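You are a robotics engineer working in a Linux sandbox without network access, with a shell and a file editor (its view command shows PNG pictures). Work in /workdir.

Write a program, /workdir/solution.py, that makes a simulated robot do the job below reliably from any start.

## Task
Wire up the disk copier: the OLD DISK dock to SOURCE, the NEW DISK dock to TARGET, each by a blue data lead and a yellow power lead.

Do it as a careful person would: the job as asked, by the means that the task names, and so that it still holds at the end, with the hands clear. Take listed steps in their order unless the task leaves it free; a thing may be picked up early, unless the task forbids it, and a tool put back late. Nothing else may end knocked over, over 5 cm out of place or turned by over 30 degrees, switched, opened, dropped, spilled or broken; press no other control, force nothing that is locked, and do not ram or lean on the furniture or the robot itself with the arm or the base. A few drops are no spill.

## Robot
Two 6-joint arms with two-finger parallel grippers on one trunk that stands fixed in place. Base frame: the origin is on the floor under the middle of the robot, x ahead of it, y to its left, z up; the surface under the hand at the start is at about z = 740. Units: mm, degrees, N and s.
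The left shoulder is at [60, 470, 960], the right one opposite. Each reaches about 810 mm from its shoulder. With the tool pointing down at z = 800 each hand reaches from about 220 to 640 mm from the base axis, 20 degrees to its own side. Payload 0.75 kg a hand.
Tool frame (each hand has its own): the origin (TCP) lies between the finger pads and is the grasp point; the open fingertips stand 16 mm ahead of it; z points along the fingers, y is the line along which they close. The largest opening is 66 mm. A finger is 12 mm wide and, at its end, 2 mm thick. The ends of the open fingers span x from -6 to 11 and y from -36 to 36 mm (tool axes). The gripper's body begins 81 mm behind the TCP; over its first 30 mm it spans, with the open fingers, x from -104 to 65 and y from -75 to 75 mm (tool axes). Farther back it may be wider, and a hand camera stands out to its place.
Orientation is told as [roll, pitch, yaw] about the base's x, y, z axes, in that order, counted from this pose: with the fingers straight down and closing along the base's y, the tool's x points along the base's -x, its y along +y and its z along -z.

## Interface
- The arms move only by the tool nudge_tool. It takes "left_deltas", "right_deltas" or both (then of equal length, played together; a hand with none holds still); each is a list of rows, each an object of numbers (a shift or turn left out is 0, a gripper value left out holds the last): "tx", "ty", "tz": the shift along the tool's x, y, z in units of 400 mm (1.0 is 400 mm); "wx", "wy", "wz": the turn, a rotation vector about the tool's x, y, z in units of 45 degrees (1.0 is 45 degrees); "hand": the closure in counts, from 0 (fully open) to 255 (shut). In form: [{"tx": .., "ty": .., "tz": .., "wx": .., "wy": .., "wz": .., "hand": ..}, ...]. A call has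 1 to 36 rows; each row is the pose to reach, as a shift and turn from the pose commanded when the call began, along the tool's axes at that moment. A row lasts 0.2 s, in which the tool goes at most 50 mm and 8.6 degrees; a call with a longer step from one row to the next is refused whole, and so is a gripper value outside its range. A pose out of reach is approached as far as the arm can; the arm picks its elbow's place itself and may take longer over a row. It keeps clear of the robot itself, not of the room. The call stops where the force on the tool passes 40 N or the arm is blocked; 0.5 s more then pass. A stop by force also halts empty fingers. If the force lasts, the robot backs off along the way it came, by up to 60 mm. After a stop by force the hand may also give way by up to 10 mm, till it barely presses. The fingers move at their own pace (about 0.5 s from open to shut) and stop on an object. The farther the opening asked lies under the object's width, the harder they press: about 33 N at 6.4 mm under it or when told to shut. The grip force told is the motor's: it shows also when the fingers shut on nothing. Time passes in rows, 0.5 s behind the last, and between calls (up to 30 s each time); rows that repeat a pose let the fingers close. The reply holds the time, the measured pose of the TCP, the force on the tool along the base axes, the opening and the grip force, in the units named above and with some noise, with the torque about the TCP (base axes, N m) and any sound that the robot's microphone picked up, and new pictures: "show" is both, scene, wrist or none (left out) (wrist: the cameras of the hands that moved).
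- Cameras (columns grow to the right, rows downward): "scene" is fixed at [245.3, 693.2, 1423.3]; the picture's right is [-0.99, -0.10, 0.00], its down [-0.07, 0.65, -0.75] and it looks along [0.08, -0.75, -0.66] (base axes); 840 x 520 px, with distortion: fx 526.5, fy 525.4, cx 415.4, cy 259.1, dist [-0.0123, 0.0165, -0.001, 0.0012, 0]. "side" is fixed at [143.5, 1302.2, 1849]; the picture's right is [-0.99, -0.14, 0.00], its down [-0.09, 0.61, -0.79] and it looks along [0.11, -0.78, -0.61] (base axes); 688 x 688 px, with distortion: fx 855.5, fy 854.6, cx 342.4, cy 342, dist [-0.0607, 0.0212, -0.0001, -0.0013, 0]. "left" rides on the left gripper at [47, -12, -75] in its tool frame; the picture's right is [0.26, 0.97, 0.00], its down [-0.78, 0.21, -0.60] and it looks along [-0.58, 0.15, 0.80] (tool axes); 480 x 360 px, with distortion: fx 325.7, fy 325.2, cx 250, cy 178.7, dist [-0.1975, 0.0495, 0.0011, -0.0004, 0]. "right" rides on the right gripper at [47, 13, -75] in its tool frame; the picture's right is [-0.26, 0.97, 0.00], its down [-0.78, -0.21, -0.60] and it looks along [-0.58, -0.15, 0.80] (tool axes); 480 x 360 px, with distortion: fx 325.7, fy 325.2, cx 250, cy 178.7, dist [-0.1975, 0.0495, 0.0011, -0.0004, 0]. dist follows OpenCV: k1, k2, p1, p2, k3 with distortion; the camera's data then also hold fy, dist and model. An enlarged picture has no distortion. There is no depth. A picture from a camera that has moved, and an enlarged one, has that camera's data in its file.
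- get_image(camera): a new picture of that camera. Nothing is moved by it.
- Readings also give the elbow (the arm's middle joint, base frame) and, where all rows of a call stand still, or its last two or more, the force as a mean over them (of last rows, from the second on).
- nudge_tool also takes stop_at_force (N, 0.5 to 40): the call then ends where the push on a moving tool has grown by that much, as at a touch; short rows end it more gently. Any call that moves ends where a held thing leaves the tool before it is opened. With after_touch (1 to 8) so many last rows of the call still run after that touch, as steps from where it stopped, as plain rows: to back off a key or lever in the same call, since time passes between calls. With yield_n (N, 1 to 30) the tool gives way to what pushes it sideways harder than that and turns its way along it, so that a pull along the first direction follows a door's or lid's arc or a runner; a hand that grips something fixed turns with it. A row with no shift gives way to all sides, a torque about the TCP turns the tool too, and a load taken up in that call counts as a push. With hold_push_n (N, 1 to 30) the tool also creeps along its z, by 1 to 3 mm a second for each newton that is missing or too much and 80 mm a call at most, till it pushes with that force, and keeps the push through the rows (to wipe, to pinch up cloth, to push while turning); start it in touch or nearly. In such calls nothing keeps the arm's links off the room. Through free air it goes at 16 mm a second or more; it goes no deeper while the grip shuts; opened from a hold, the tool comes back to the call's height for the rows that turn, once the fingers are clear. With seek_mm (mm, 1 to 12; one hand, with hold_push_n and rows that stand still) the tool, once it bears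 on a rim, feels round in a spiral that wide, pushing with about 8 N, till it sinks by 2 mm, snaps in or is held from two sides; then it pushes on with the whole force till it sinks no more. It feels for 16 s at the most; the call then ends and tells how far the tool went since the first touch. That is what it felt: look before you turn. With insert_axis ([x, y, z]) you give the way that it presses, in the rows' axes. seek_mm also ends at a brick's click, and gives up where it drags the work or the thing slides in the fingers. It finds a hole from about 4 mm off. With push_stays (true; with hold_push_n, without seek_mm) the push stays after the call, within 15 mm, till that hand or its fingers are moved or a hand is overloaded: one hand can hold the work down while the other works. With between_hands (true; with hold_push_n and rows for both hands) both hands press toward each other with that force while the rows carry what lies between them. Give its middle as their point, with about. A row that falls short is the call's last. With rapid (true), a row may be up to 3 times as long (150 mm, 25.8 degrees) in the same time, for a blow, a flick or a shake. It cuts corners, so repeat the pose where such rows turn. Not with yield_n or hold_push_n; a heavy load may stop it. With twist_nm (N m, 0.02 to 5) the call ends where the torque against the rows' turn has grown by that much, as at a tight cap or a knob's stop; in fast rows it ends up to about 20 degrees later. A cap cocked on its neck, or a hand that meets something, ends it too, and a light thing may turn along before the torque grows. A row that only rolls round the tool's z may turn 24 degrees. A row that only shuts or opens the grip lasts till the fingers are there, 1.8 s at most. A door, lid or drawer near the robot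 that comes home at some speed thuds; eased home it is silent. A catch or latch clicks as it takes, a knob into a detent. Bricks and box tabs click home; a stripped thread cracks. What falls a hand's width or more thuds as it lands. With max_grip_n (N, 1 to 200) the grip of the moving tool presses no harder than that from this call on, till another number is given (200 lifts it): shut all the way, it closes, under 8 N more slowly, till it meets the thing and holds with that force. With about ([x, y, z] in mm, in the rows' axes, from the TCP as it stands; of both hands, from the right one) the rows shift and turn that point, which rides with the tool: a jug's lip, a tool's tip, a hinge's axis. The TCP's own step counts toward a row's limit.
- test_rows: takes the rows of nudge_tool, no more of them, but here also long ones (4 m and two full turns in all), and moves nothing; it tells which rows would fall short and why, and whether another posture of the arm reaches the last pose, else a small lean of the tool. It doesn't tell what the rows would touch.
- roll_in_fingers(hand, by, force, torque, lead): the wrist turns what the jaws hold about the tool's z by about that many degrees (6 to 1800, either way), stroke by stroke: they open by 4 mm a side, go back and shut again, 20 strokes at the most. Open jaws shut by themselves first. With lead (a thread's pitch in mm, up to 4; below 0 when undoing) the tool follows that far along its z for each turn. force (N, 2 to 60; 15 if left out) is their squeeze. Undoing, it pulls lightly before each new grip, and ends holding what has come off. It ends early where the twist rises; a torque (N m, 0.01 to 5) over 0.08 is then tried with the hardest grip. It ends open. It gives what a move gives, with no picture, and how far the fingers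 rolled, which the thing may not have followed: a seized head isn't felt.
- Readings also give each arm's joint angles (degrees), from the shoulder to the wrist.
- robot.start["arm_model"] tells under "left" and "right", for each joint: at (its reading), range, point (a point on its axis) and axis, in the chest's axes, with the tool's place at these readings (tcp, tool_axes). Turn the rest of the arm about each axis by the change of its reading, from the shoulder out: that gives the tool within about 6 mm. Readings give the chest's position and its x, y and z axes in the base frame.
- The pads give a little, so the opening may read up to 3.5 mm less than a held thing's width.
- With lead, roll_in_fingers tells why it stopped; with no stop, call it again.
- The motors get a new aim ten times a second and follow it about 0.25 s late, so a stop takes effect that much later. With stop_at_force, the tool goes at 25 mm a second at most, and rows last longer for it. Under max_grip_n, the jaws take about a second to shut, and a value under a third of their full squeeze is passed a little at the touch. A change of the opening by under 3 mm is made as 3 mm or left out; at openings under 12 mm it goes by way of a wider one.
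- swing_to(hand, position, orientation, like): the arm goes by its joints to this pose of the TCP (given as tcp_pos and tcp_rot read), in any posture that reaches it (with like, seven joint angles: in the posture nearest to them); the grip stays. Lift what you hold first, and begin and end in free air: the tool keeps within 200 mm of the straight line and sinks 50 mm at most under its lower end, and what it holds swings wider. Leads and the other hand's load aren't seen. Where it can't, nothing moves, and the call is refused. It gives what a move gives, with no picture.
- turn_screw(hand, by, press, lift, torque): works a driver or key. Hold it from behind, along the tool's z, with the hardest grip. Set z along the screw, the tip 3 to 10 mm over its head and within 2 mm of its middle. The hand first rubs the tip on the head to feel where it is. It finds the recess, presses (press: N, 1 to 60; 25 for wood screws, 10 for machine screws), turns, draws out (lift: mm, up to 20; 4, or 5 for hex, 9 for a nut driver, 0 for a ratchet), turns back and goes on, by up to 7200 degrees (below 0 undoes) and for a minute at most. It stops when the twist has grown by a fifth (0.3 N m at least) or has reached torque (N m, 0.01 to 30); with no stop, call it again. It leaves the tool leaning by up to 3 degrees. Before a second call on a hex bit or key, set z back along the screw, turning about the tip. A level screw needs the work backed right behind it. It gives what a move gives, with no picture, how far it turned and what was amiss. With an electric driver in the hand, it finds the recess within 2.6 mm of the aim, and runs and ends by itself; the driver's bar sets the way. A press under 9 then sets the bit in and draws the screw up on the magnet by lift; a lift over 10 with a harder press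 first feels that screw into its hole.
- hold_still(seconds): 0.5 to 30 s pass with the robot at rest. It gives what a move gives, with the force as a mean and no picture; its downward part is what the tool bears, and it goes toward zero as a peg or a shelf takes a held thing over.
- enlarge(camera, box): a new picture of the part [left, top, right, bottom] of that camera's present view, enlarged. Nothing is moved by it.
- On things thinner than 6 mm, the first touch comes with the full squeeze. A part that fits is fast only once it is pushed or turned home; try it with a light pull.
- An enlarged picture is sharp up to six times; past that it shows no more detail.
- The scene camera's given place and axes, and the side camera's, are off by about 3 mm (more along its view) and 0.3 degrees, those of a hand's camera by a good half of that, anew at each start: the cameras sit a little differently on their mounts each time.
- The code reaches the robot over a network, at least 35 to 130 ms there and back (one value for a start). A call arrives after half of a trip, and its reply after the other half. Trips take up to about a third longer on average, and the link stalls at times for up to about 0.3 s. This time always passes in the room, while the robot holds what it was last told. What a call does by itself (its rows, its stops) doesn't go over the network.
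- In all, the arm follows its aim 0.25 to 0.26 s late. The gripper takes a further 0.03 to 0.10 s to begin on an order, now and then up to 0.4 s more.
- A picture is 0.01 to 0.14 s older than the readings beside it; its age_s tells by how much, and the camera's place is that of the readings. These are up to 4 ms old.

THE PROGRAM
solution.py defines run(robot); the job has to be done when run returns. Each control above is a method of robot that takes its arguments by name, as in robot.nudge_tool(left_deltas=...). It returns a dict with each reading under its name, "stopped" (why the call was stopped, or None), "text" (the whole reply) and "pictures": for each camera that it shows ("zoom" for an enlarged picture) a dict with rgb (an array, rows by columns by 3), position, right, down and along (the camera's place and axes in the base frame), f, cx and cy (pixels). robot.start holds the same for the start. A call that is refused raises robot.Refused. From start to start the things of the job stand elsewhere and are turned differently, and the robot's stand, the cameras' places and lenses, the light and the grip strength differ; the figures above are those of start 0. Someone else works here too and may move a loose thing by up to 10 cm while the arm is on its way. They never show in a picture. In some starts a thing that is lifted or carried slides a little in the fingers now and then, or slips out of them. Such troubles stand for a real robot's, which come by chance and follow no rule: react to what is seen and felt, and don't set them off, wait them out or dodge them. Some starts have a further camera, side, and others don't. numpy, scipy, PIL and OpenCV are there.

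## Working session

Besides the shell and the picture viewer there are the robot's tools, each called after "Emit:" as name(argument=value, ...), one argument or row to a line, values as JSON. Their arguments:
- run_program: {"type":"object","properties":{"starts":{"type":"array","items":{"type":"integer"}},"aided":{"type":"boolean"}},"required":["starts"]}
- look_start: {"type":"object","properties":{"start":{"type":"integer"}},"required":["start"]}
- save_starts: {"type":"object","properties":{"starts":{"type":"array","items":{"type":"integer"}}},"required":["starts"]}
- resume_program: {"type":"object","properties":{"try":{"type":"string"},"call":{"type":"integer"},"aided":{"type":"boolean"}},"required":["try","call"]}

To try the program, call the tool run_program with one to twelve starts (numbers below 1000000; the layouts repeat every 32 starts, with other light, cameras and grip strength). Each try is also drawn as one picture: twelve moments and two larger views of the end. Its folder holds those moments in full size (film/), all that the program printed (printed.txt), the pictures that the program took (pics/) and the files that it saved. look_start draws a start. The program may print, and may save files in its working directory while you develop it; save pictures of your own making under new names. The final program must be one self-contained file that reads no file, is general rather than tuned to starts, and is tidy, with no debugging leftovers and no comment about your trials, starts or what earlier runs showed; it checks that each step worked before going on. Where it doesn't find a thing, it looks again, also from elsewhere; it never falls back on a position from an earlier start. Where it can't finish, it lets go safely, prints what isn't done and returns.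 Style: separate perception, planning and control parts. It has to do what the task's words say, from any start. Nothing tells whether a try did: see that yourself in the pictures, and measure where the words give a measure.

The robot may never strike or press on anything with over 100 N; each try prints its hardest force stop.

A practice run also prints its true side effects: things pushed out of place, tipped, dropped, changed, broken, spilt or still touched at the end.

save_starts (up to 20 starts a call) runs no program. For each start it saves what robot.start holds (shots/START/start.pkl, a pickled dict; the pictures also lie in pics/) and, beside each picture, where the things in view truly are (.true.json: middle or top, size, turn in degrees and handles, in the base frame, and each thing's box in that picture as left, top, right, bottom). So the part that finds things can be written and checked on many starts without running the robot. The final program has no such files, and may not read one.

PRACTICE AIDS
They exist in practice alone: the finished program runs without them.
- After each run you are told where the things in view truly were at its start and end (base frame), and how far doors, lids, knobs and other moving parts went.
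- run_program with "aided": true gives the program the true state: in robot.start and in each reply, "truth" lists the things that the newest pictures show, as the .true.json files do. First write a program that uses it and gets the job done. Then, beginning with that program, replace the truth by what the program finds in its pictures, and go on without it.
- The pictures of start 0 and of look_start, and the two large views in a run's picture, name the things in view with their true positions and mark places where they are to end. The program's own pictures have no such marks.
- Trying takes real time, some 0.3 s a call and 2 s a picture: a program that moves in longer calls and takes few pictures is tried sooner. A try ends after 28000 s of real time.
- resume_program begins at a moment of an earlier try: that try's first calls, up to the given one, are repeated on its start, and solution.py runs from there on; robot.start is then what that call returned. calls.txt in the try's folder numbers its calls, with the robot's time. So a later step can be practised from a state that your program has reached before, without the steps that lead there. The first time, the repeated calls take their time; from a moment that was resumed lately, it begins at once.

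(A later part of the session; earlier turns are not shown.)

```bash
cd /workdir && sed -n 278,300p src/f_table.py; sed -n 1,240p src/g_planning.py
```

```text
            cv2.polylines(known, [np.int32(self.table.cell(points)[:, ::-1])], False, 1, width)
        cells = 2.0 * np.argwhere((coloured & (known == 0))[::2, ::2])
        return self.table.place(cells, TABLE_Z + 2)

    def obstacles(self, target, own_cord=True):
        """Balls round all else that lies about: x, y, z, radius, and how firmly each stands in the way."""
        parts = [(self.strays, 2.0, 0.35)]
        for plug, cord in self.cords.items():
            if target in (plug, plug.partner):
                cord = cord[np.linalg.norm(cord - target.tail, axis=1) > 25] if own_cord else cord[:0]
            cells, lift = self.table.cell(cord), cord[:, 2] - TABLE_Z - 2
            near_socket = (lift / SOCKET_HEIGHT) ** 6
            parts += [(self.table.place(cells, TABLE_Z + 2 + lift * share), 2.5, 0.35) for share in (0.7, 1.25)]
            parts.append((cord, 2.5, 0.35 + 1.5 * near_socket))
        for plug in self.plugs:
            if plug is not target:
                shape, firmness = PLUGS[plug.kind], 3.0 if plug.socket else 1.0
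                body = [(x, y * (shape.width / 2 - 5), 0) for x in np.linspace(-10, 10, 5) for y in (-1, 1)]
                ends = np.outer([-22, -17, 17, 21], EX)
                parts += [(plug.pose(body), 5.5, firmness), (plug.pose(ends), 4.0, firmness)]
        return np.vstack([np.transpose(np.broadcast_arrays(*points.T, *rest)) for points, *rest in parts])


# ======================================================================================
# Planning
# ======================================================================================

SIDES = {"left": 1, "right": -1}
ENTRY_DISTANCE = 100.0
DRAG_HEIGHT = 14.0


def other_side(side):
    return next(other for other in SIDES if other != side)


def backed(tool, distance):
    """A tool's pose drawn back along its fingers."""
    return tool.shifted(-tool.R[:, 2] * distance)


def hold_pose(kind, lean, shift, flipped=False, rise=1.2):
    """A plug's pose in the axes of a tool whose fingertips are shift ahead of its middle, rise over its underside."""
    tool = tool_pose([0, 0, 0], lean, np.pi * flipped)
    tips = tool([(-6, 0, 16), (8, 0, 16)])
    tool.p = EX * (shift - tips[:, 0].mean()) - EZ * (PLUGS[kind].height / 2 - rise + tips[:, 2].min())
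    return tool.inverse()


def grip_frame(plug):
    """The frame by which the fingers take a loose plug: rolled with it as far as the table leaves them room."""
    shape, roll = PLUGS[plug.kind], plug.roll
    if plug.kind == "power" or plug.on_edge:
        roll = wrapped(4 * roll) / 4
    height, reach = max(plug.pose.p[2] - TABLE_Z, shape.height / 2), shape.width / 2 + 8
    follow = np.clip(abs(roll) - 5 * DEG, 0, np.arcsin(min((height - 3) / reach, 0.55)))
    raised = max(0.0, reach * np.sin(follow) + shape.height / 2 - height)
    along = plug.pose.R[:, 0]
    across = unit(np.cross(EZ, along))
    level = Pose(np.c_[along, across, np.cross(along, across)], plug.pose.p)
    return level @ Pose(turn(EX * follow * np.sign(roll))) @ Pose(p=EZ * raised)


def pinched(hold):
    """A plug's pose in the tool's axes once the pads have centred and squared it."""
    along, across = unit(hold.R[:, 0] * [1, 0, 1]), EY * np.sign(hold.R[1, 1])
    return Pose(np.c_[along, across, np.cross(along, across)], hold.p * [1, 0, 1])


def flat_frame(point, way, kind):
    """The frame of a plug that would lie flat at a point, heading this way."""
    return Pose(turn(EZ * np.arctan2(way[1], way[0])), [*point[:2], TABLE_Z + PLUGS[kind].height / 2])


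def clutter_cost(tool, opening, obstacles):
    """How badly the fingers would meet other things as they come and shut: 0 if clear, 3 if they catch one."""
    x, y, z = tool.inverse()(obstacles[:, :3]).T
    radius, firmness = obstacles[:, 3:].T
    height = np.clip(16 - z, 0, 75)
    tips = np.maximum.reduce([1.6 * (z - 15.5), np.abs(x - 1) - 7, np.abs(y) - opening / 2 - 2])
    wedges = np.maximum.reduce([z - 13, np.abs(x - 1) - 7 - 0.3 * height,
                                np.abs(y) - opening / 2 - 2 - np.minimum(0.47 * height, 27)])
    costs = [weight * np.clip(1 - (gap - radius) / 3.5, 0, 2.5)
             for gap, weight in ((tips, np.maximum(firmness, 1.8)), (wedges, firmness))]
    return float(np.max(costs, initial=0.0))


def link_of(label):
    return next(link for link in LINKS if label in link)


def mate(label):
    """The label of the socket that is to be joined to this one."""
    return next(other for other in link_of(label) if other != label)


def strain(label, tail, other_tail):
    """How ill a lead lies with the end meant for a socket here: looped over itself, or dragged and twisted."""
    to_its_side = (tail[1] - other_tail[1]) * (1 if label == link_of(label)[0] else -1)
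    return np.clip((100 - to_its_side) / 50, 0, 2) + np.clip((np.hypot(*(tail - other_tail)[:2]) - 255) / 40, 0, 2.5)


def hanging_cord(first, last):
    """Seen from above, a cord between two sockets: the farther apart they are, the sooner it bends inward."""
    wide = np.clip((np.linalg.norm(last - first) - 140) / 100, 0, 1)
    straight, inward, depth = EX * (125 - 83 * wide), (last - first) * 0.165 * wide, EX * 136
    points = np.array([first, first - straight, first - depth + inward, last - depth - inward, last - straight, last])
    t = np.linspace(0, 1, 90)[:, None, None]
    while points.shape[-2] > 1:
        points = points[..., :-1, :] * (1 - t) + points[..., 1:, :] * t
    return points[:, 0]


@dataclass
class Grasp:
    """A way to take a plug, by its body or its cord: the tool's pose, the plug's pose in its axes, the opening."""
    cost: float
    tool: Pose
    hold: Pose
    opening: float
    by_cord: bool = False


@dataclass
class Step:
    """A plug, the socket it is meant for, a hand and a grasp, and maybe a spot on the table to go to first."""
    cost: float
    plug: Plug
    label: str
    side: str
    grasp: Grasp
    spot: Pose = None


class Planner:
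    """Chooses the next step from what lies on the table and from what has been tried."""

    SOCKET_LEANS = np.radians([26, 31, 21, 16, 36])
    MOVING_LEANS = np.radians([20, 5, 35, -10, -25])
    EASY = 0.9
    # How far before the boxes, and to either side of the copier, things may be put.
    TABLE_DEPTH, TABLE_HALF_WIDTH = 235.0, 330.0

    def __init__(self, world):
        self.world = world
        self.failed_grasps = []
        self.moves, self.tippings = Counter(), 0
        self.hand = hand_points(24.0)

    def note_move(self, step):
        if step.spot is not None:
            self.moves[step.label, step.plug.kind, step.grasp.by_cord] += 1
            self.tippings += step.plug.on_edge and not step.grasp.by_cord

    def note_failure(self, step):
        self.failed_grasps.append(step.grasp.tool)

    def reach_cost(self, side, *tools):
        """How awkward these poses are for an arm, and the ways between them; infinite beyond its reach."""
        model, cost = self.world.kinematics[side], 0.0
        joints = model.zero
        between = [a.moved(a.twist_to(b) * share) for a, b in zip(tools, tools[1:]) for share in (1 / 3, 2 / 3, 1)]
        for tool in [tools[0], *between]:
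            joints = model.inverse(tool, joints)
            elbow, roll, wrist = joints[2:5] / DEG
            if (np.linalg.norm(model.forward(joints)[0].p - tool.p) > 1 or elbow < 24 or wrist < 7 or abs(roll) > 120
                    or (joints != model.within_range(joints, 6 * DEG)).any()):
                return np.inf
            cost = max(cost, (45 - elbow) / 40, (20 - wrist) / 40)
        return cost

    def reachable(self, side, tool):
        """The pose, shifted toward the arm's own side as far as its reach needs."""
        poses = (tool.shifted(EY * SIDES[side] * shift) for shift in range(0, 200, 15))
        return next((pose for pose in poses if self.reach_cost(side, pose) < 0.3), tool)

    def clearance(self, tool):
        """How far the hand stays from the boxes and the disks, and its body from the table."""
        gaps = [tool(self.hand[self.hand[:, 2] < -60])[:, 2].min() - TABLE_Z - 8]
        for name, blocks in BLOCKS.items():
            u, v, out = (self.world.face(name).inverse() @ tool)(self.hand).T
            gaps += [np.maximum.reduce([out + near, -out - far, np.abs(u) - half, v - height]).min()
                     for near, far, half, height in blocks]
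        return min(gaps)

    def socket_cost(self, side, label, kind, hold):
        """How well a plug held in this way can be pushed home by this arm."""
        tool = self.world.seat(label, kind) @ hold.inverse()
        clearance = self.clearance(tool)
        if clearance < 1.5:
            return np.inf
        room_to_swivel = self.clearance(self.world.seat(label, kind) @ Pose(turn(EY * 4 * DEG)) @ hold.inverse())
        return self.reach_cost(side, tool) + max(0.0, (5 - clearance) / 10) + 0.2 * (room_to_swivel < 2)

    def socket_hold(self, side, label, kind):
        """The best hold for an arm on a plug that is in a socket."""
        holds = [hold_pose(kind, lean, 0) for lean in self.SOCKET_LEANS]
        return min(holds, key=lambda hold: self.socket_cost(side, label, kind, hold))

    def other_viewpoint(self, side, tool):
        """A pose from which the hand's camera sees what lies before the fingers from the side."""
        poses = [backed(tool, distance) @ Pose(turn(EZ * roll * DEG))
                 for distance in (25, 60) for roll in (85, -85, 50, -50)]
        free = (pose for pose in poses if self.clearance(pose) > 15 and self.reach_cost(side, tool, pose) < np.inf)
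        return next(free, backed(tool, 60))

    def lift_for(self, step, layout):
        """The shift that lifts a plug: along the fingers, or straight up if that would scoop up a cord behind it."""
        tool = step.grasp.tool
        x, y, _ = step.plug.pose.inverse()(layout.obstacles(step.plug, own_cord=False)[:, :3]).T
        on_its_way = np.abs(y) < 15
        raised = tool.shifted(0.85 * ENTRY_DISTANCE * EZ)
        if ((on_its_way & (x > -90) & (x < -15)).any() and not (on_its_way & (x > 0) & (x < 30)).any()
                and self.clearance(raised) > 8 and self.reach_cost(step.side, tool, raised) < 0.45):
            return raised.p - tool.p
        return backed(tool, ENTRY_DISTANCE).p - tool.p

    def _rated(self, candidates, width, rooms, obstacles, by_cord=False):
        """Grasps for those candidates (a cost, a tool's pose and a hold) that keep off the boxes, best first."""
        grasps = []
        for cost, tool, hold in candidates:
            near = obstacles[np.linalg.norm(obstacles[:, :3] - tool.p, axis=1) < 110]
            hindrance, opening = min((clutter_cost(tool, width + room, near) + (rooms[0] - room) / 30, width + room)
                                     for room in rooms)
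            if all(self.clearance(backed(tool, distance)) > 4 for distance in (0, 50, ENTRY_DISTANCE)):
                grasps.append(Grasp(cost + hindrance + self._failure_cost(tool), tool, hold, opening, by_cord))
        return sorted(grasps, key=lambda grasp: grasp.cost)

    def _body_grasps(self, plug, obstacles, holds):
        """The ways to take a plug where it lies, for holds that are given with their costs."""
        frame = grip_frame(plug)
        candidates = [(cost, frame @ hold.inverse(), hold) for cost, hold in holds]
        return self._rated(candidates, PLUGS[plug.kind].width, (18, 12, 7), obstacles)

    def _socket_grasps(self, plug, obstacles):
        """The ways to take a plug so that it can be pushed home."""
        holds = [(0.06 * rank + 0.04 * (2.5 - shift), hold_pose(plug.kind, lean, shift))
                 for rank, lean in enumerate(self.SOCKET_LEANS) for shift in (2.5, 0, -3, -6)]
        return self._body_grasps(plug, obstacles, holds)

    def _moving_grasps(self, plug, obstacles):
        """The ways to take a plug just to move it; a high grip stays above a cord that lies against it."""
        holds = []
        for flipped, shift in itertools.product((False, True), (0, 5, -5, 10, -10, -14)):
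            cost = 0.04 * abs(shift) + 0.2 * flipped
            holds += [(cost + 0.06 * rank, hold_pose(plug.kind, lean, shift, flipped))
                      for rank, lean in enumerate(self.MOVING_LEANS)]
            if abs(shift) <= 5:
                holds.append((cost + 0.4, hold_pose(plug.kind, 0, shift, flipped, rise=4.8)))
        return self._body_grasps(plug, obstacles, holds)

    def _pinches(self, plug, layout):
        """The ways to take a plug by its cord, with the fingertips on the table."""
        cord, candidates = layout.cord_from(plug), []
        middle = cord[0] + unit(cord[0] - cord[3]) * np.linalg.norm(PLUGS[plug.kind].tail)
        for index, lean, flipped in itertools.product((4, 8, 12, 17, 23, 30, 38), (0, 15), (False, True)):
            frame = flat_frame(cord[index], cord[index - 2] - cord[index + 2], plug.kind).shifted(-2.5 * EZ)
            tool = frame @ hold_pose(plug.kind, lean * DEG, 0, flipped).inverse()
            hold = tool.inverse() @ flat_frame(middle, middle - cord[index], plug.kind)
            candidates.append((index / 50 + lean / 100 + 0.1 * flipped, tool, hold))
        return self._rated(candidates, 2 * PLUGS[plug.kind].cord_radius, (20, 13), layout.obstacles(plug, False), True)

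    def _failure_cost(self, tool):
```

```bash
cd /workdir && cat src/h_control.py src/i_skills.py
```

```text
# ======================================================================================
# Control: one arm
# ======================================================================================

class Setback(Exception):
    """A step that didn't work out; the robot lets go, looks again and plans anew."""


# A fit that breaks down on an odd picture is met like any other setback.
TROUBLES = (Setback, ValueError, IndexError, cv2.error)


class Arm:
    """Moves one hand to true poses, allowing for the errors of its readings and the friction of its joints."""

    # How far each joint trails its command when it turns, how far it sags, and its stiffness (N mm per radian).
    FRICTION = np.radians([0.28, 0.85, 0.65, 0.22, 0.35, 0.4])
    SAG = np.radians([0, -0.35, 0.15, 0, -0.1, 0])
    STIFFNESS = np.array([1250, 4600, 4000, 1100, 2200, 500]) / DEG
    # The first joint gives no more torque once it trails by about this much.
    MOST_LEAD = 6.8 * DEG

    def __init__(self, robot, world, side):
        self.robot, self.world, self.side = robot, world, side
        self.model = world.kinematics[side]
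        self._read(robot.start)
        self.command, self.command_known, self.settled = self.read_tool, True, True
        picture = robot.start["pictures"][side]
        self.mount = self.given_mount = self.read_tool.inverse() @ self._camera_pose(picture)
        self.lens = self.view(picture)
        self.calibrate(self.lens)

    @staticmethod
    def _camera_pose(picture):
        return Pose(squared_up(np.transpose([picture[k] for k in ("right", "down", "along")])), picture["position"])

    def _call(self, control, **arguments):
        """Calls one of the robot's controls; a refusal is a setback."""
        try:
            return control(**arguments)
        except self.robot.Refused as refusal:
            raise Setback(f"refused: {refusal}") from refusal

    def _read(self, reply):
        self.reply = reply
        self.read_tool = Pose.from_reading(reply[self.side + "_tcp_pos"], reply[self.side + "_tcp_rot"])
        self.joints = self.model.fit(self.read_tool, reply[self.side + "_joint angles"])
        self.opening = reply[self.side + "_grip_width"]
        self.force = np.array(reply[self.side + "_ft_force"])

    @property
    def tool(self):
        """Where the tool truly is."""
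        return self.read_tool.moved(self.world.error(self.side, self.joints))

    def view(self, picture):
        read_tool = self._camera_pose(picture) @ self.given_mount.inverse()
        return View(picture, self.side, self.joints, read_tool, self.mount)

    @property
    def calibrated(self):
        return self.mount is not self.given_mount

    def calibrate(self, view):
        """Finds where the camera truly sits on the hand, if the open fingertips stand out in this picture."""
        self.mount = self.lens.mount = locate_camera(view) or self.mount

    def settle(self):
        """Waits till the soft joints have stopped creeping, so that a picture agrees with the readings."""
        if not self.settled:
            self._read(self._call(self.robot.hold_still, seconds=0.7))
            self.settled = True

    def look(self):
        return self.view(self._call(self.robot.get_image, camera=self.side)["pictures"][self.side])

    def zoom(self, point, radius):
        """An enlarged picture round a point given in the tool's axes."""
        seen = self.mount.inverse()(point)
        half = np.clip(radius * self.lens.K[0, 0] / np.linalg.norm(seen), 30, 170) * np.array([4 / 3, 1])
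        middle = np.clip(self.lens.pixels(seen), half, [self.lens.width, self.lens.height] - half)
        box = [int(edge) for edge in (*(middle - half), *(middle + half))]
        return self.view(self._call(self.robot.enlarge, camera=self.side, box=box)["pictures"]["zoom"])

    def joints_for(self, pose):
        """The joint readings at which the tool truly has this pose."""
        joints = self.model.inverse(pose, self.joints)
        for _ in range(2):
            joints = self.model.inverse(pose.moved(-self.world.error(self.side, joints)), joints)
        return joints

    def _play(self, commands, pace, opening=None, **options):
        """Plays the commanded poses, cut into rows of at most pace mm; tells whether they ran to their end."""
        poses, last = [], self.command
        for command in commands:
            twist = last.twist_to(command)
            count = max(1, int(np.ceil(max(np.linalg.norm(twist[:3]) / pace, np.linalg.norm(twist[3:]) / (7 * DEG)))))
            poses += [last.moved(twist * (i + 1) / count) for i in range(count)]
            last = command
        for first in range(0, len(poses), 36):
            rows = []
            for pose in poses[first:first + 36]:
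                local = self.command.inverse() @ pose
                row = dict(zip(("tx", "ty", "tz", "wx", "wy", "wz"),
                               np.r_[local.p / 400, turn_vector(local.R) / (45 * DEG)].tolist()))
                if opening is not None:
                    row["hand"] = round(255 * (1 - opening / FULL_OPENING))
                rows.append(row)
            self._read(self._call(self.robot.nudge_tool, **{self.side + "_deltas": rows}, **options))
            self.command, self.settled = pose, False
            if self.reply["stopped"]:
                self.command, self.command_known = self.read_tool, "now the measured one" in self.reply["text"]
                return False
            if "out of reach" in self.reply["text"]:
                self.command_known = False
        return True

    def renew_command(self):
        """In free air: tells the arm its pose outright, if a row that ended early has left its command unknown."""
        if not self.command_known:
            pose = self.read_tool
            position, orientation = pose.reading()
            self._read(self._call(self.robot.swing_to, hand=self.side, position=position, orientation=orientation,
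                                  like=self.reply[self.side + "_joint angles"]))
            self.command, self.command_known = pose, True

    def _lead(self, joints, before):
        """By how much the command has to lead joints that come from the angles before."""
        return self.SAG + self.FRICTION * np.tanh((joints - before) / (0.1 * DEG))

    def _command(self, pose, before):
        """The command that brings the tool from the joint angles before to a true pose."""
        joints = self.joints_for(pose)
        return self.model.forward(self.model.within_range(joints + self._lead(joints, before), 1.5 * DEG))[0]

    def move(self, *poses, pace=40.0, opening=None, **options):
        """Goes through true poses along straight lines."""
        befores = [self.joints] + [self.joints_for(pose) for pose in poses]
        commands = [self._command(pose, before) for pose, before in zip(poses, befores)]
        if not self._play(commands, pace, opening, **options):
            raise Setback(self.reply["stopped"])

    def travel(self, pose, pace=40.0, opening=None):
        """Goes along a straight line through free air, turning the hand the way round that its joints allow."""
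        start, change = self.tool.p, self.model.inverse(pose, self.model.zero) - self.joints
        between = [Pose(self.model.forward(self.joints + change * share)[0].R, start + (pose.p - start) * share)
                   for share in (1 / 3, 2 / 3) if np.linalg.norm(self.tool.twist_to(pose)[3:]) > 60 * DEG
                   or np.abs(change).max() > np.pi]
        self.move(*between, pose, pace=pace, opening=opening)

    def approach(self, pose, run_up, opening=None):
        """Comes to a pose from run_up before it, always in the same way, so that it always errs alike."""
        start = pose.shifted(run_up)
        first, last = self._command(start, self.joints_for(pose)), self._command(pose, self.joints_for(start))
        steps = [first.moved(first.twist_to(last) * share) for share in (0.25, 0.5, 0.75, 1, 1)]
        self._play([first] * 3 + steps, 30.0, opening)

    def rehearse(self, pose, run_up, tolerance, tries, opening=None):
        """Repeats an approach until it ends near enough; returns the twist that makes up for its error."""
        trim = np.zeros(6)
        for attempt in range(tries):
            self.approach(pose.moved(trim), run_up, opening)
            error = pose.twist_to(self.tool)
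            if self.reply["stopped"] or np.linalg.norm(error[:3]) > 15:
                raise Setback("the hand is held back")
            trim -= error * (0.7 if attempt else 1.0)
            if np.linalg.norm(np.cross(error[:3], unit(run_up))) < tolerance:
                break
        return trim

    def push(self, pose, force, point):
        """Holds the tool at a pose and presses at a point of it, with as much sideways as the first joint needs."""
        joints = self.joints_for(pose)
        lead = self._lead(joints, self.joints_for(pose.shifted(-10 * unit(force))))
        jacobian = carried_twist(pose.p, pose(point))[:3] @ self.model.forward(joints)[1]
        give = jacobian.T / self.STIFFNESS[:, None]
        lead = lead + give @ force
        sideways = (np.clip(lead[0], -self.MOST_LEAD, self.MOST_LEAD) - lead[0]) / give[0, 1]
        self._play([self.model.forward(joints + lead + give[:, 1] * sideways)[0]] * 2, 15.0)

    def rest(self):
        """Stops pressing on anything."""
        self._play([self.model.forward(self.joints + self.SAG)[0]] * 2, 30.0)

    def grip(self, opening, **options):
        self._play([self.command] * 2, 40.0, opening, **options)

    def heard(self, sound):
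        return any(line.startswith("heard") and sound in line for line in self.reply["text"].splitlines())


# ======================================================================================
# Control: handling one plug
# ======================================================================================

class Handler:
    """Takes one plug with one hand and plugs it in or lays it down, checking each stage."""

    RUN_UP = 16.0
    # Where to aim, across and up from the socket's middle, at each new touch.
    AIMS = [(0, 0), (0, 0), (0, 1.1), (0, -1.1), (1.1, 0), (-1.1, 0),
            (1.3, 1.6), (-1.3, 1.6), (1.3, -1.6), (-1.3, -1.6)]
    # The rising push (N), and how deep the nose has to be after each (mm) if it has found the hole.
    PUSHES = [(4, 1.3), (9, 2.0), (14, 2.8), (18, 3.2), (22, 3.5), (26, 3.5), (30, 3.5), (33, 3.5)]
    BOTTOMING_FORCE, MOST_PULL = 20, 25
    ENTERED_DEPTH = 4.5
    # A plug is home within the first gap (mm), and has yet to snap in if it stands out by more than the second.
    HOME_GAP, SNAP_GAP = 1.3, 1.8

    def __init__(self, arm, planner, kind):
        self.arm, self.world, self.planner = arm, arm.world, planner
        self.kind, self.shape = kind, PLUGS[kind]
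        # The plug's pose in the tool's axes: as it was taken, and as it was last seen.
        self.first_hold = self.hold = None
        self.carrying = False

    @property
    def holding(self):
        diagonal = np.hypot(self.shape.width, self.shape.height)
        return self.hold is not None and self.shape.height - 3.5 < self.arm.opening < diagonal

    @property
    def tip(self):
        """The held plug's tip in the tool's axes."""
        return self.hold @ Pose(p=self.shape.tip)

    def _shot_of(self, pose, radius):
        """An enlarged shot of a plug."""
        self.arm.settle()
        return self.world.shot(self.arm.zoom(self.arm.tool.inverse()(pose(-4 * EX)), radius))

    def examine(self, step, eye):
        """Measures a loose plug's pose from near by; tells whether it lies as the step supposes."""
        plug, tool = step.plug, step.grasp.tool
        self.arm.travel(backed(tool, ENTRY_DISTANCE), opening=36)
        self.arm.move(backed(tool, 45), pace=25)
        shot = self._shot_of(plug.pose, 30)
        pose = locate_loose_plug(shot, plug)
        if pose is None:
            shots = [self._shot_of(plug.pose, 42)]
            self.arm.move(self.planner.other_viewpoint(self.arm.side, backed(tool, 45)), opening=FULL_OPENING)
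            pose = search_loose_plug(shots + [self._shot_of(plug.pose, 42)], plug, eye)
            self.arm.move(backed(tool, ENTRY_DISTANCE), opening=36)
        if pose is None:
            raise Setback("the plug isn't where it was")
        was_on_edge, plug.pose = plug.on_edge, pose
        change = tool.twist_to(grip_frame(plug) @ step.grasp.hold.inverse())
        return np.linalg.norm(change[:3]) < 10 and np.linalg.norm(change[3:]) < 14 * DEG and plug.on_edge == was_on_edge

    def _shut_at(self, tool, opening):
        """Brings the open fingers to a pose, by a way that is rehearsed just short of it, and shuts them."""
        run_up = -tool.R[:, 2] * self.RUN_UP
        trim = self.arm.rehearse(backed(tool, self.RUN_UP), run_up, 1.0 + (opening - self.shape.width) / 15, 4, opening)
        self.arm.approach(tool.moved(trim), run_up)
        shortfall = tool.p - self.arm.tool.p
        if np.linalg.norm(shortfall) > 5.5:
            raise Setback("something is in the fingers' way")
        if shortfall @ tool.R[:, 2] > 1.5:
            self.arm.rest()
        self.arm.grip(0)

    def _close_on(self, frame, middle, hold, opening):
        """Shuts the fingers on a plug that has its middle here, coming to it as to one with this frame."""
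        self._shut_at(frame @ hold.inverse(), opening)
        self.first_hold = self.hold = pinched(self.arm.tool.inverse() @ Pose(frame.R, middle))
        if not self.holding:
            raise Setback("the fingers didn't shut on the plug")

    def _sits_square(self):
        return -3.5 < self.arm.opening - self.shape.width < -0.4

    def _square_up(self):
        """Rocks a plug that is caught by its corners, under a light grip, so that it settles between the pads."""
        plug = self.arm.tool @ self.hold
        self.arm.grip(0, max_grip_n=3)
        try:
            self.arm.move(*(plug @ Pose(turn(EX * angle * DEG)) @ self.hold.inverse() for angle in (9, -9, 6, -6, 0)))
        finally:
            self.arm.grip(0, max_grip_n=200)

    def pick_up(self, step, lift):
        plug = step.plug
        self._close_on(grip_frame(plug), plug.pose.p, step.grasp.hold, step.grasp.opening)
        if step.spot is None and not self._sits_square():
            self._square_up()
        self.carrying = True
        self.arm.move(self.arm.tool.shifted(lift), pace=20, stop_at_force=self.MOST_PULL)
        if not self.holding:
            raise Setback("the plug has slipped out")

    def drag(self, step):
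        """Pinches a plug's cord and draws the plug along the table to the step's spot."""
        grasp = step.grasp
        self.arm.travel(backed(grasp.tool, ENTRY_DISTANCE), opening=grasp.opening)
        self._shut_at(grasp.tool, grasp.opening)
        if not 0.5 < self.arm.opening < 3 * self.shape.cord_radius:
            raise Setback("the fingers didn't shut on the cord")
        way = [tool.shifted(DRAG_HEIGHT * EZ) for tool in (grasp.tool, step.spot @ grasp.hold.inverse())]
        self.arm.move(*way, stop_at_force=self.MOST_PULL)
        self._release()
        self.arm.move(backed(self.arm.tool, ENTRY_DISTANCE), pace=25)

    def pull_out(self, step):
        """Draws a plug out of the socket that it is in."""
        label = step.plug.socket
        gap = self.gap(label)
        if gap is None:
            raise Setback("the plug isn't in its socket")
        pose = self.world.seat(label, self.kind) @ Pose(p=-gap * EX)
        self._close_on(pose, pose.p, step.grasp.hold, step.grasp.opening)
        self._withdraw(label)
        self.carrying = True

    def _release(self):
        self.hold, self.carrying = None, False
        self.arm.grip(min(max(self.arm.opening, self.shape.width) + 12, FULL_OPENING))

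    def lay_down(self, spot):
        tool = spot.shifted(EZ) @ self.hold.inverse()
        if self.arm.tool.p[2] < TABLE_Z + 75 and self.arm.tool.p[0] > self.world.front - 50:
            self.arm.move(self.arm.tool.shifted(-20 * EX), pace=15)
        self.arm.travel(backed(tool, ENTRY_DISTANCE), pace=25)
        self.arm.move(backed(tool, 20), pace=20)
        self.arm.move(tool.moved(-backed(tool, 20).twist_to(self.arm.tool)), pace=8)
        self._release()
        self.arm.move(backed(self.arm.tool, ENTRY_DISTANCE), pace=25)

    def _measure_hold(self):
        if not self.holding:
            raise Setback("the plug has slipped out")
        view = self.arm.zoom(self.hold(-3 * EX), 20)
        hold = locate_held_plug(view, self.kind, self.first_hold)
        if hold is None or not self._sits_square():
            raise Setback("the plug sits askew in the fingers")
        if is_overlaid(view, self.kind, hold):
            raise Setback("another cord has come along with the plug")
        self.hold = hold

    def _find_socket(self, label):
        """Corrects a socket's place by a new picture of the face that it is in."""
        name = face_with(label)
        self.arm.settle()
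        if name not in self.world.observe(self.arm.look()):
            self.world.doubted.add(name)
            raise Setback(f"the {name} isn't where it was")

    def _sight(self, label):
        """Finds the socket and the held plug anew; returns the tool's pose with the plug's tip at the mouth."""
        self._find_socket(label)
        self._measure_hold()
        if self.planner.socket_cost(self.arm.side, label, self.kind, self.hold) == np.inf:
            raise Setback("held like this, the plug can't go in")
        return self.world.socket(label, self.kind) @ self.tip.inverse()

    def _depth(self, label):
        """Where the held plug's tip is, in the axes of a socket's mouth."""
        return (self.world.socket(label, self.kind).inverse() @ self.arm.tool)(self.tip.p)

    def _push_home(self, label, tool, pushes):
        """Pushes ever harder along the socket till the plug snaps in and bottoms out; false if it hasn't entered."""
        inward = self.world.socket(label, self.kind).R[:, 0]

        def push(force):
            self.arm.push(tool.shifted(inward * max(self._depth(label)[0], 3)), inward * force, self.tip.p)
            return self._depth(label)[0]

        for force, least_depth in pushes:
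            depth = push(force)
            if self.arm.heard("snap") or depth > self.shape.nose_length + 1.5:
                push(self.BOTTOMING_FORCE)
                return True
            if depth < least_depth or not self.holding:
                return False
        return depth > self.ENTERED_DEPTH

    def _withdraw(self, label):
        """Draws the held plug straight out of a socket."""
        outward = -self.world.socket(label, self.kind).R[:, 0]
        self.arm.rest()
        for force in (6, 12, 17, 21, 25, 28, 31):
            if self._depth(label)[0] > 2.5 and self.holding:
                self.arm.push(self.arm.tool, outward * force, self.tip.p)
        self.arm.rest()
        if self._depth(label)[0] > 2.5:
            self.carrying = False
            raise Setback("the plug is stuck in the socket")

    def plug_in(self, label):
        socket = self.world.socket(label, self.kind)
        inward, run_up = socket.R[:, 0], -socket.R[:, 0] * self.RUN_UP
        self._measure_hold()
        self.arm.travel((socket @ self.tip.inverse()).shifted(38 * EZ - 50 * inward), pace=25)
        self._measure_hold()
        self.arm.move((socket @ self.tip.inverse()).shifted(-26 * inward), pace=15)
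        trim = self.arm.rehearse(self._sight(label).shifted(-7 * inward), run_up, 0.8, 5)
        for aim in self.AIMS:
            tool = self._sight(label).shifted(socket.R[:, 1:] @ aim)
            self.arm.approach(tool.shifted(3 * inward).moved(trim), run_up)
            miss = socket.R[:, 1:] @ (self._depth(label)[1:] - aim)
            if self._push_home(label, tool.moved(trim), self.PUSHES):
                return self._leave_in_socket()
            self._withdraw(label)
            trim[:3] -= 0.7 * miss
            self.arm.approach(tool.shifted(-7 * inward).moved(trim), run_up)
        raise Setback("the plug doesn't find the socket")

    def _leave_in_socket(self):
        self.arm.rest()
        self._release()
        self.arm.move(backed(self.arm.tool, 45), pace=15)

    def gap(self, label):
        """Looks from near by how far a plug stands out of its socket; None if it isn't in it."""
        hold = self.planner.socket_hold(self.arm.side, label, self.kind)
        self.arm.travel(backed(self.world.seat(label, self.kind) @ hold.inverse(), 45), opening=FULL_OPENING)
        self._find_socket(label)
        seat = self.world.seat(label, self.kind)
        return gap_to_seat(self._shot_of(seat, 24), self.kind, seat)

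    def make_sure(self, label):
        """Pushes a plug home again if it stands out; tells whether it is home now."""
        for attempt in range(4):
            gap = self.gap(label)
            home = gap is not None and gap < self.HOME_GAP + 0.3 * attempt
            if home or gap is None or attempt == 3:
                return home
            pose = self.world.seat(label, self.kind) @ Pose(p=-gap * EX)
            hold = self.planner.socket_hold(self.arm.side, label, self.kind)
            self._close_on(pose, pose.p, hold, self.shape.width + 14)
            self._push_home(label, self.world.socket(label, self.kind) @ self.tip.inverse(),
                            [(force, -5) for force, _ in self.PUSHES[2:] if gap > self.SNAP_GAP or force < 25])
            self._leave_in_socket()

    def perform(self, step, layout):
        """Carries out a step; tells whether it has brought the plug home."""
        if step.grasp.by_cord:
            self.drag(step)
            return False
        if step.plug.socket:
            self.pull_out(step)
        else:
            self.pick_up(step, self.planner.lift_for(step, layout))
        if step.spot is not None:
            self.lay_down(step.spot)
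            return False
        self.plug_in(step.label)
        return self.make_sure(step.label)

    def recover(self, step=None, layout=None):
        """After a setback: lays a plug that is carried on a clear spot, and draws the hand clear."""
        self.arm.rest()
        with suppress(Setback):
            if self.carrying and self.holding:
                spot = self.planner.spot_for(step, layout, self.arm.tool, self.hold)
                self.lay_down(spot or grip_frame(step.plug))
        self.arm.rest()
        self._release()
        with suppress(Setback):
            self.arm.move(backed(self.arm.tool, max(0.0, TABLE_Z + 110 - self.arm.tool.p[2])), pace=20)
```

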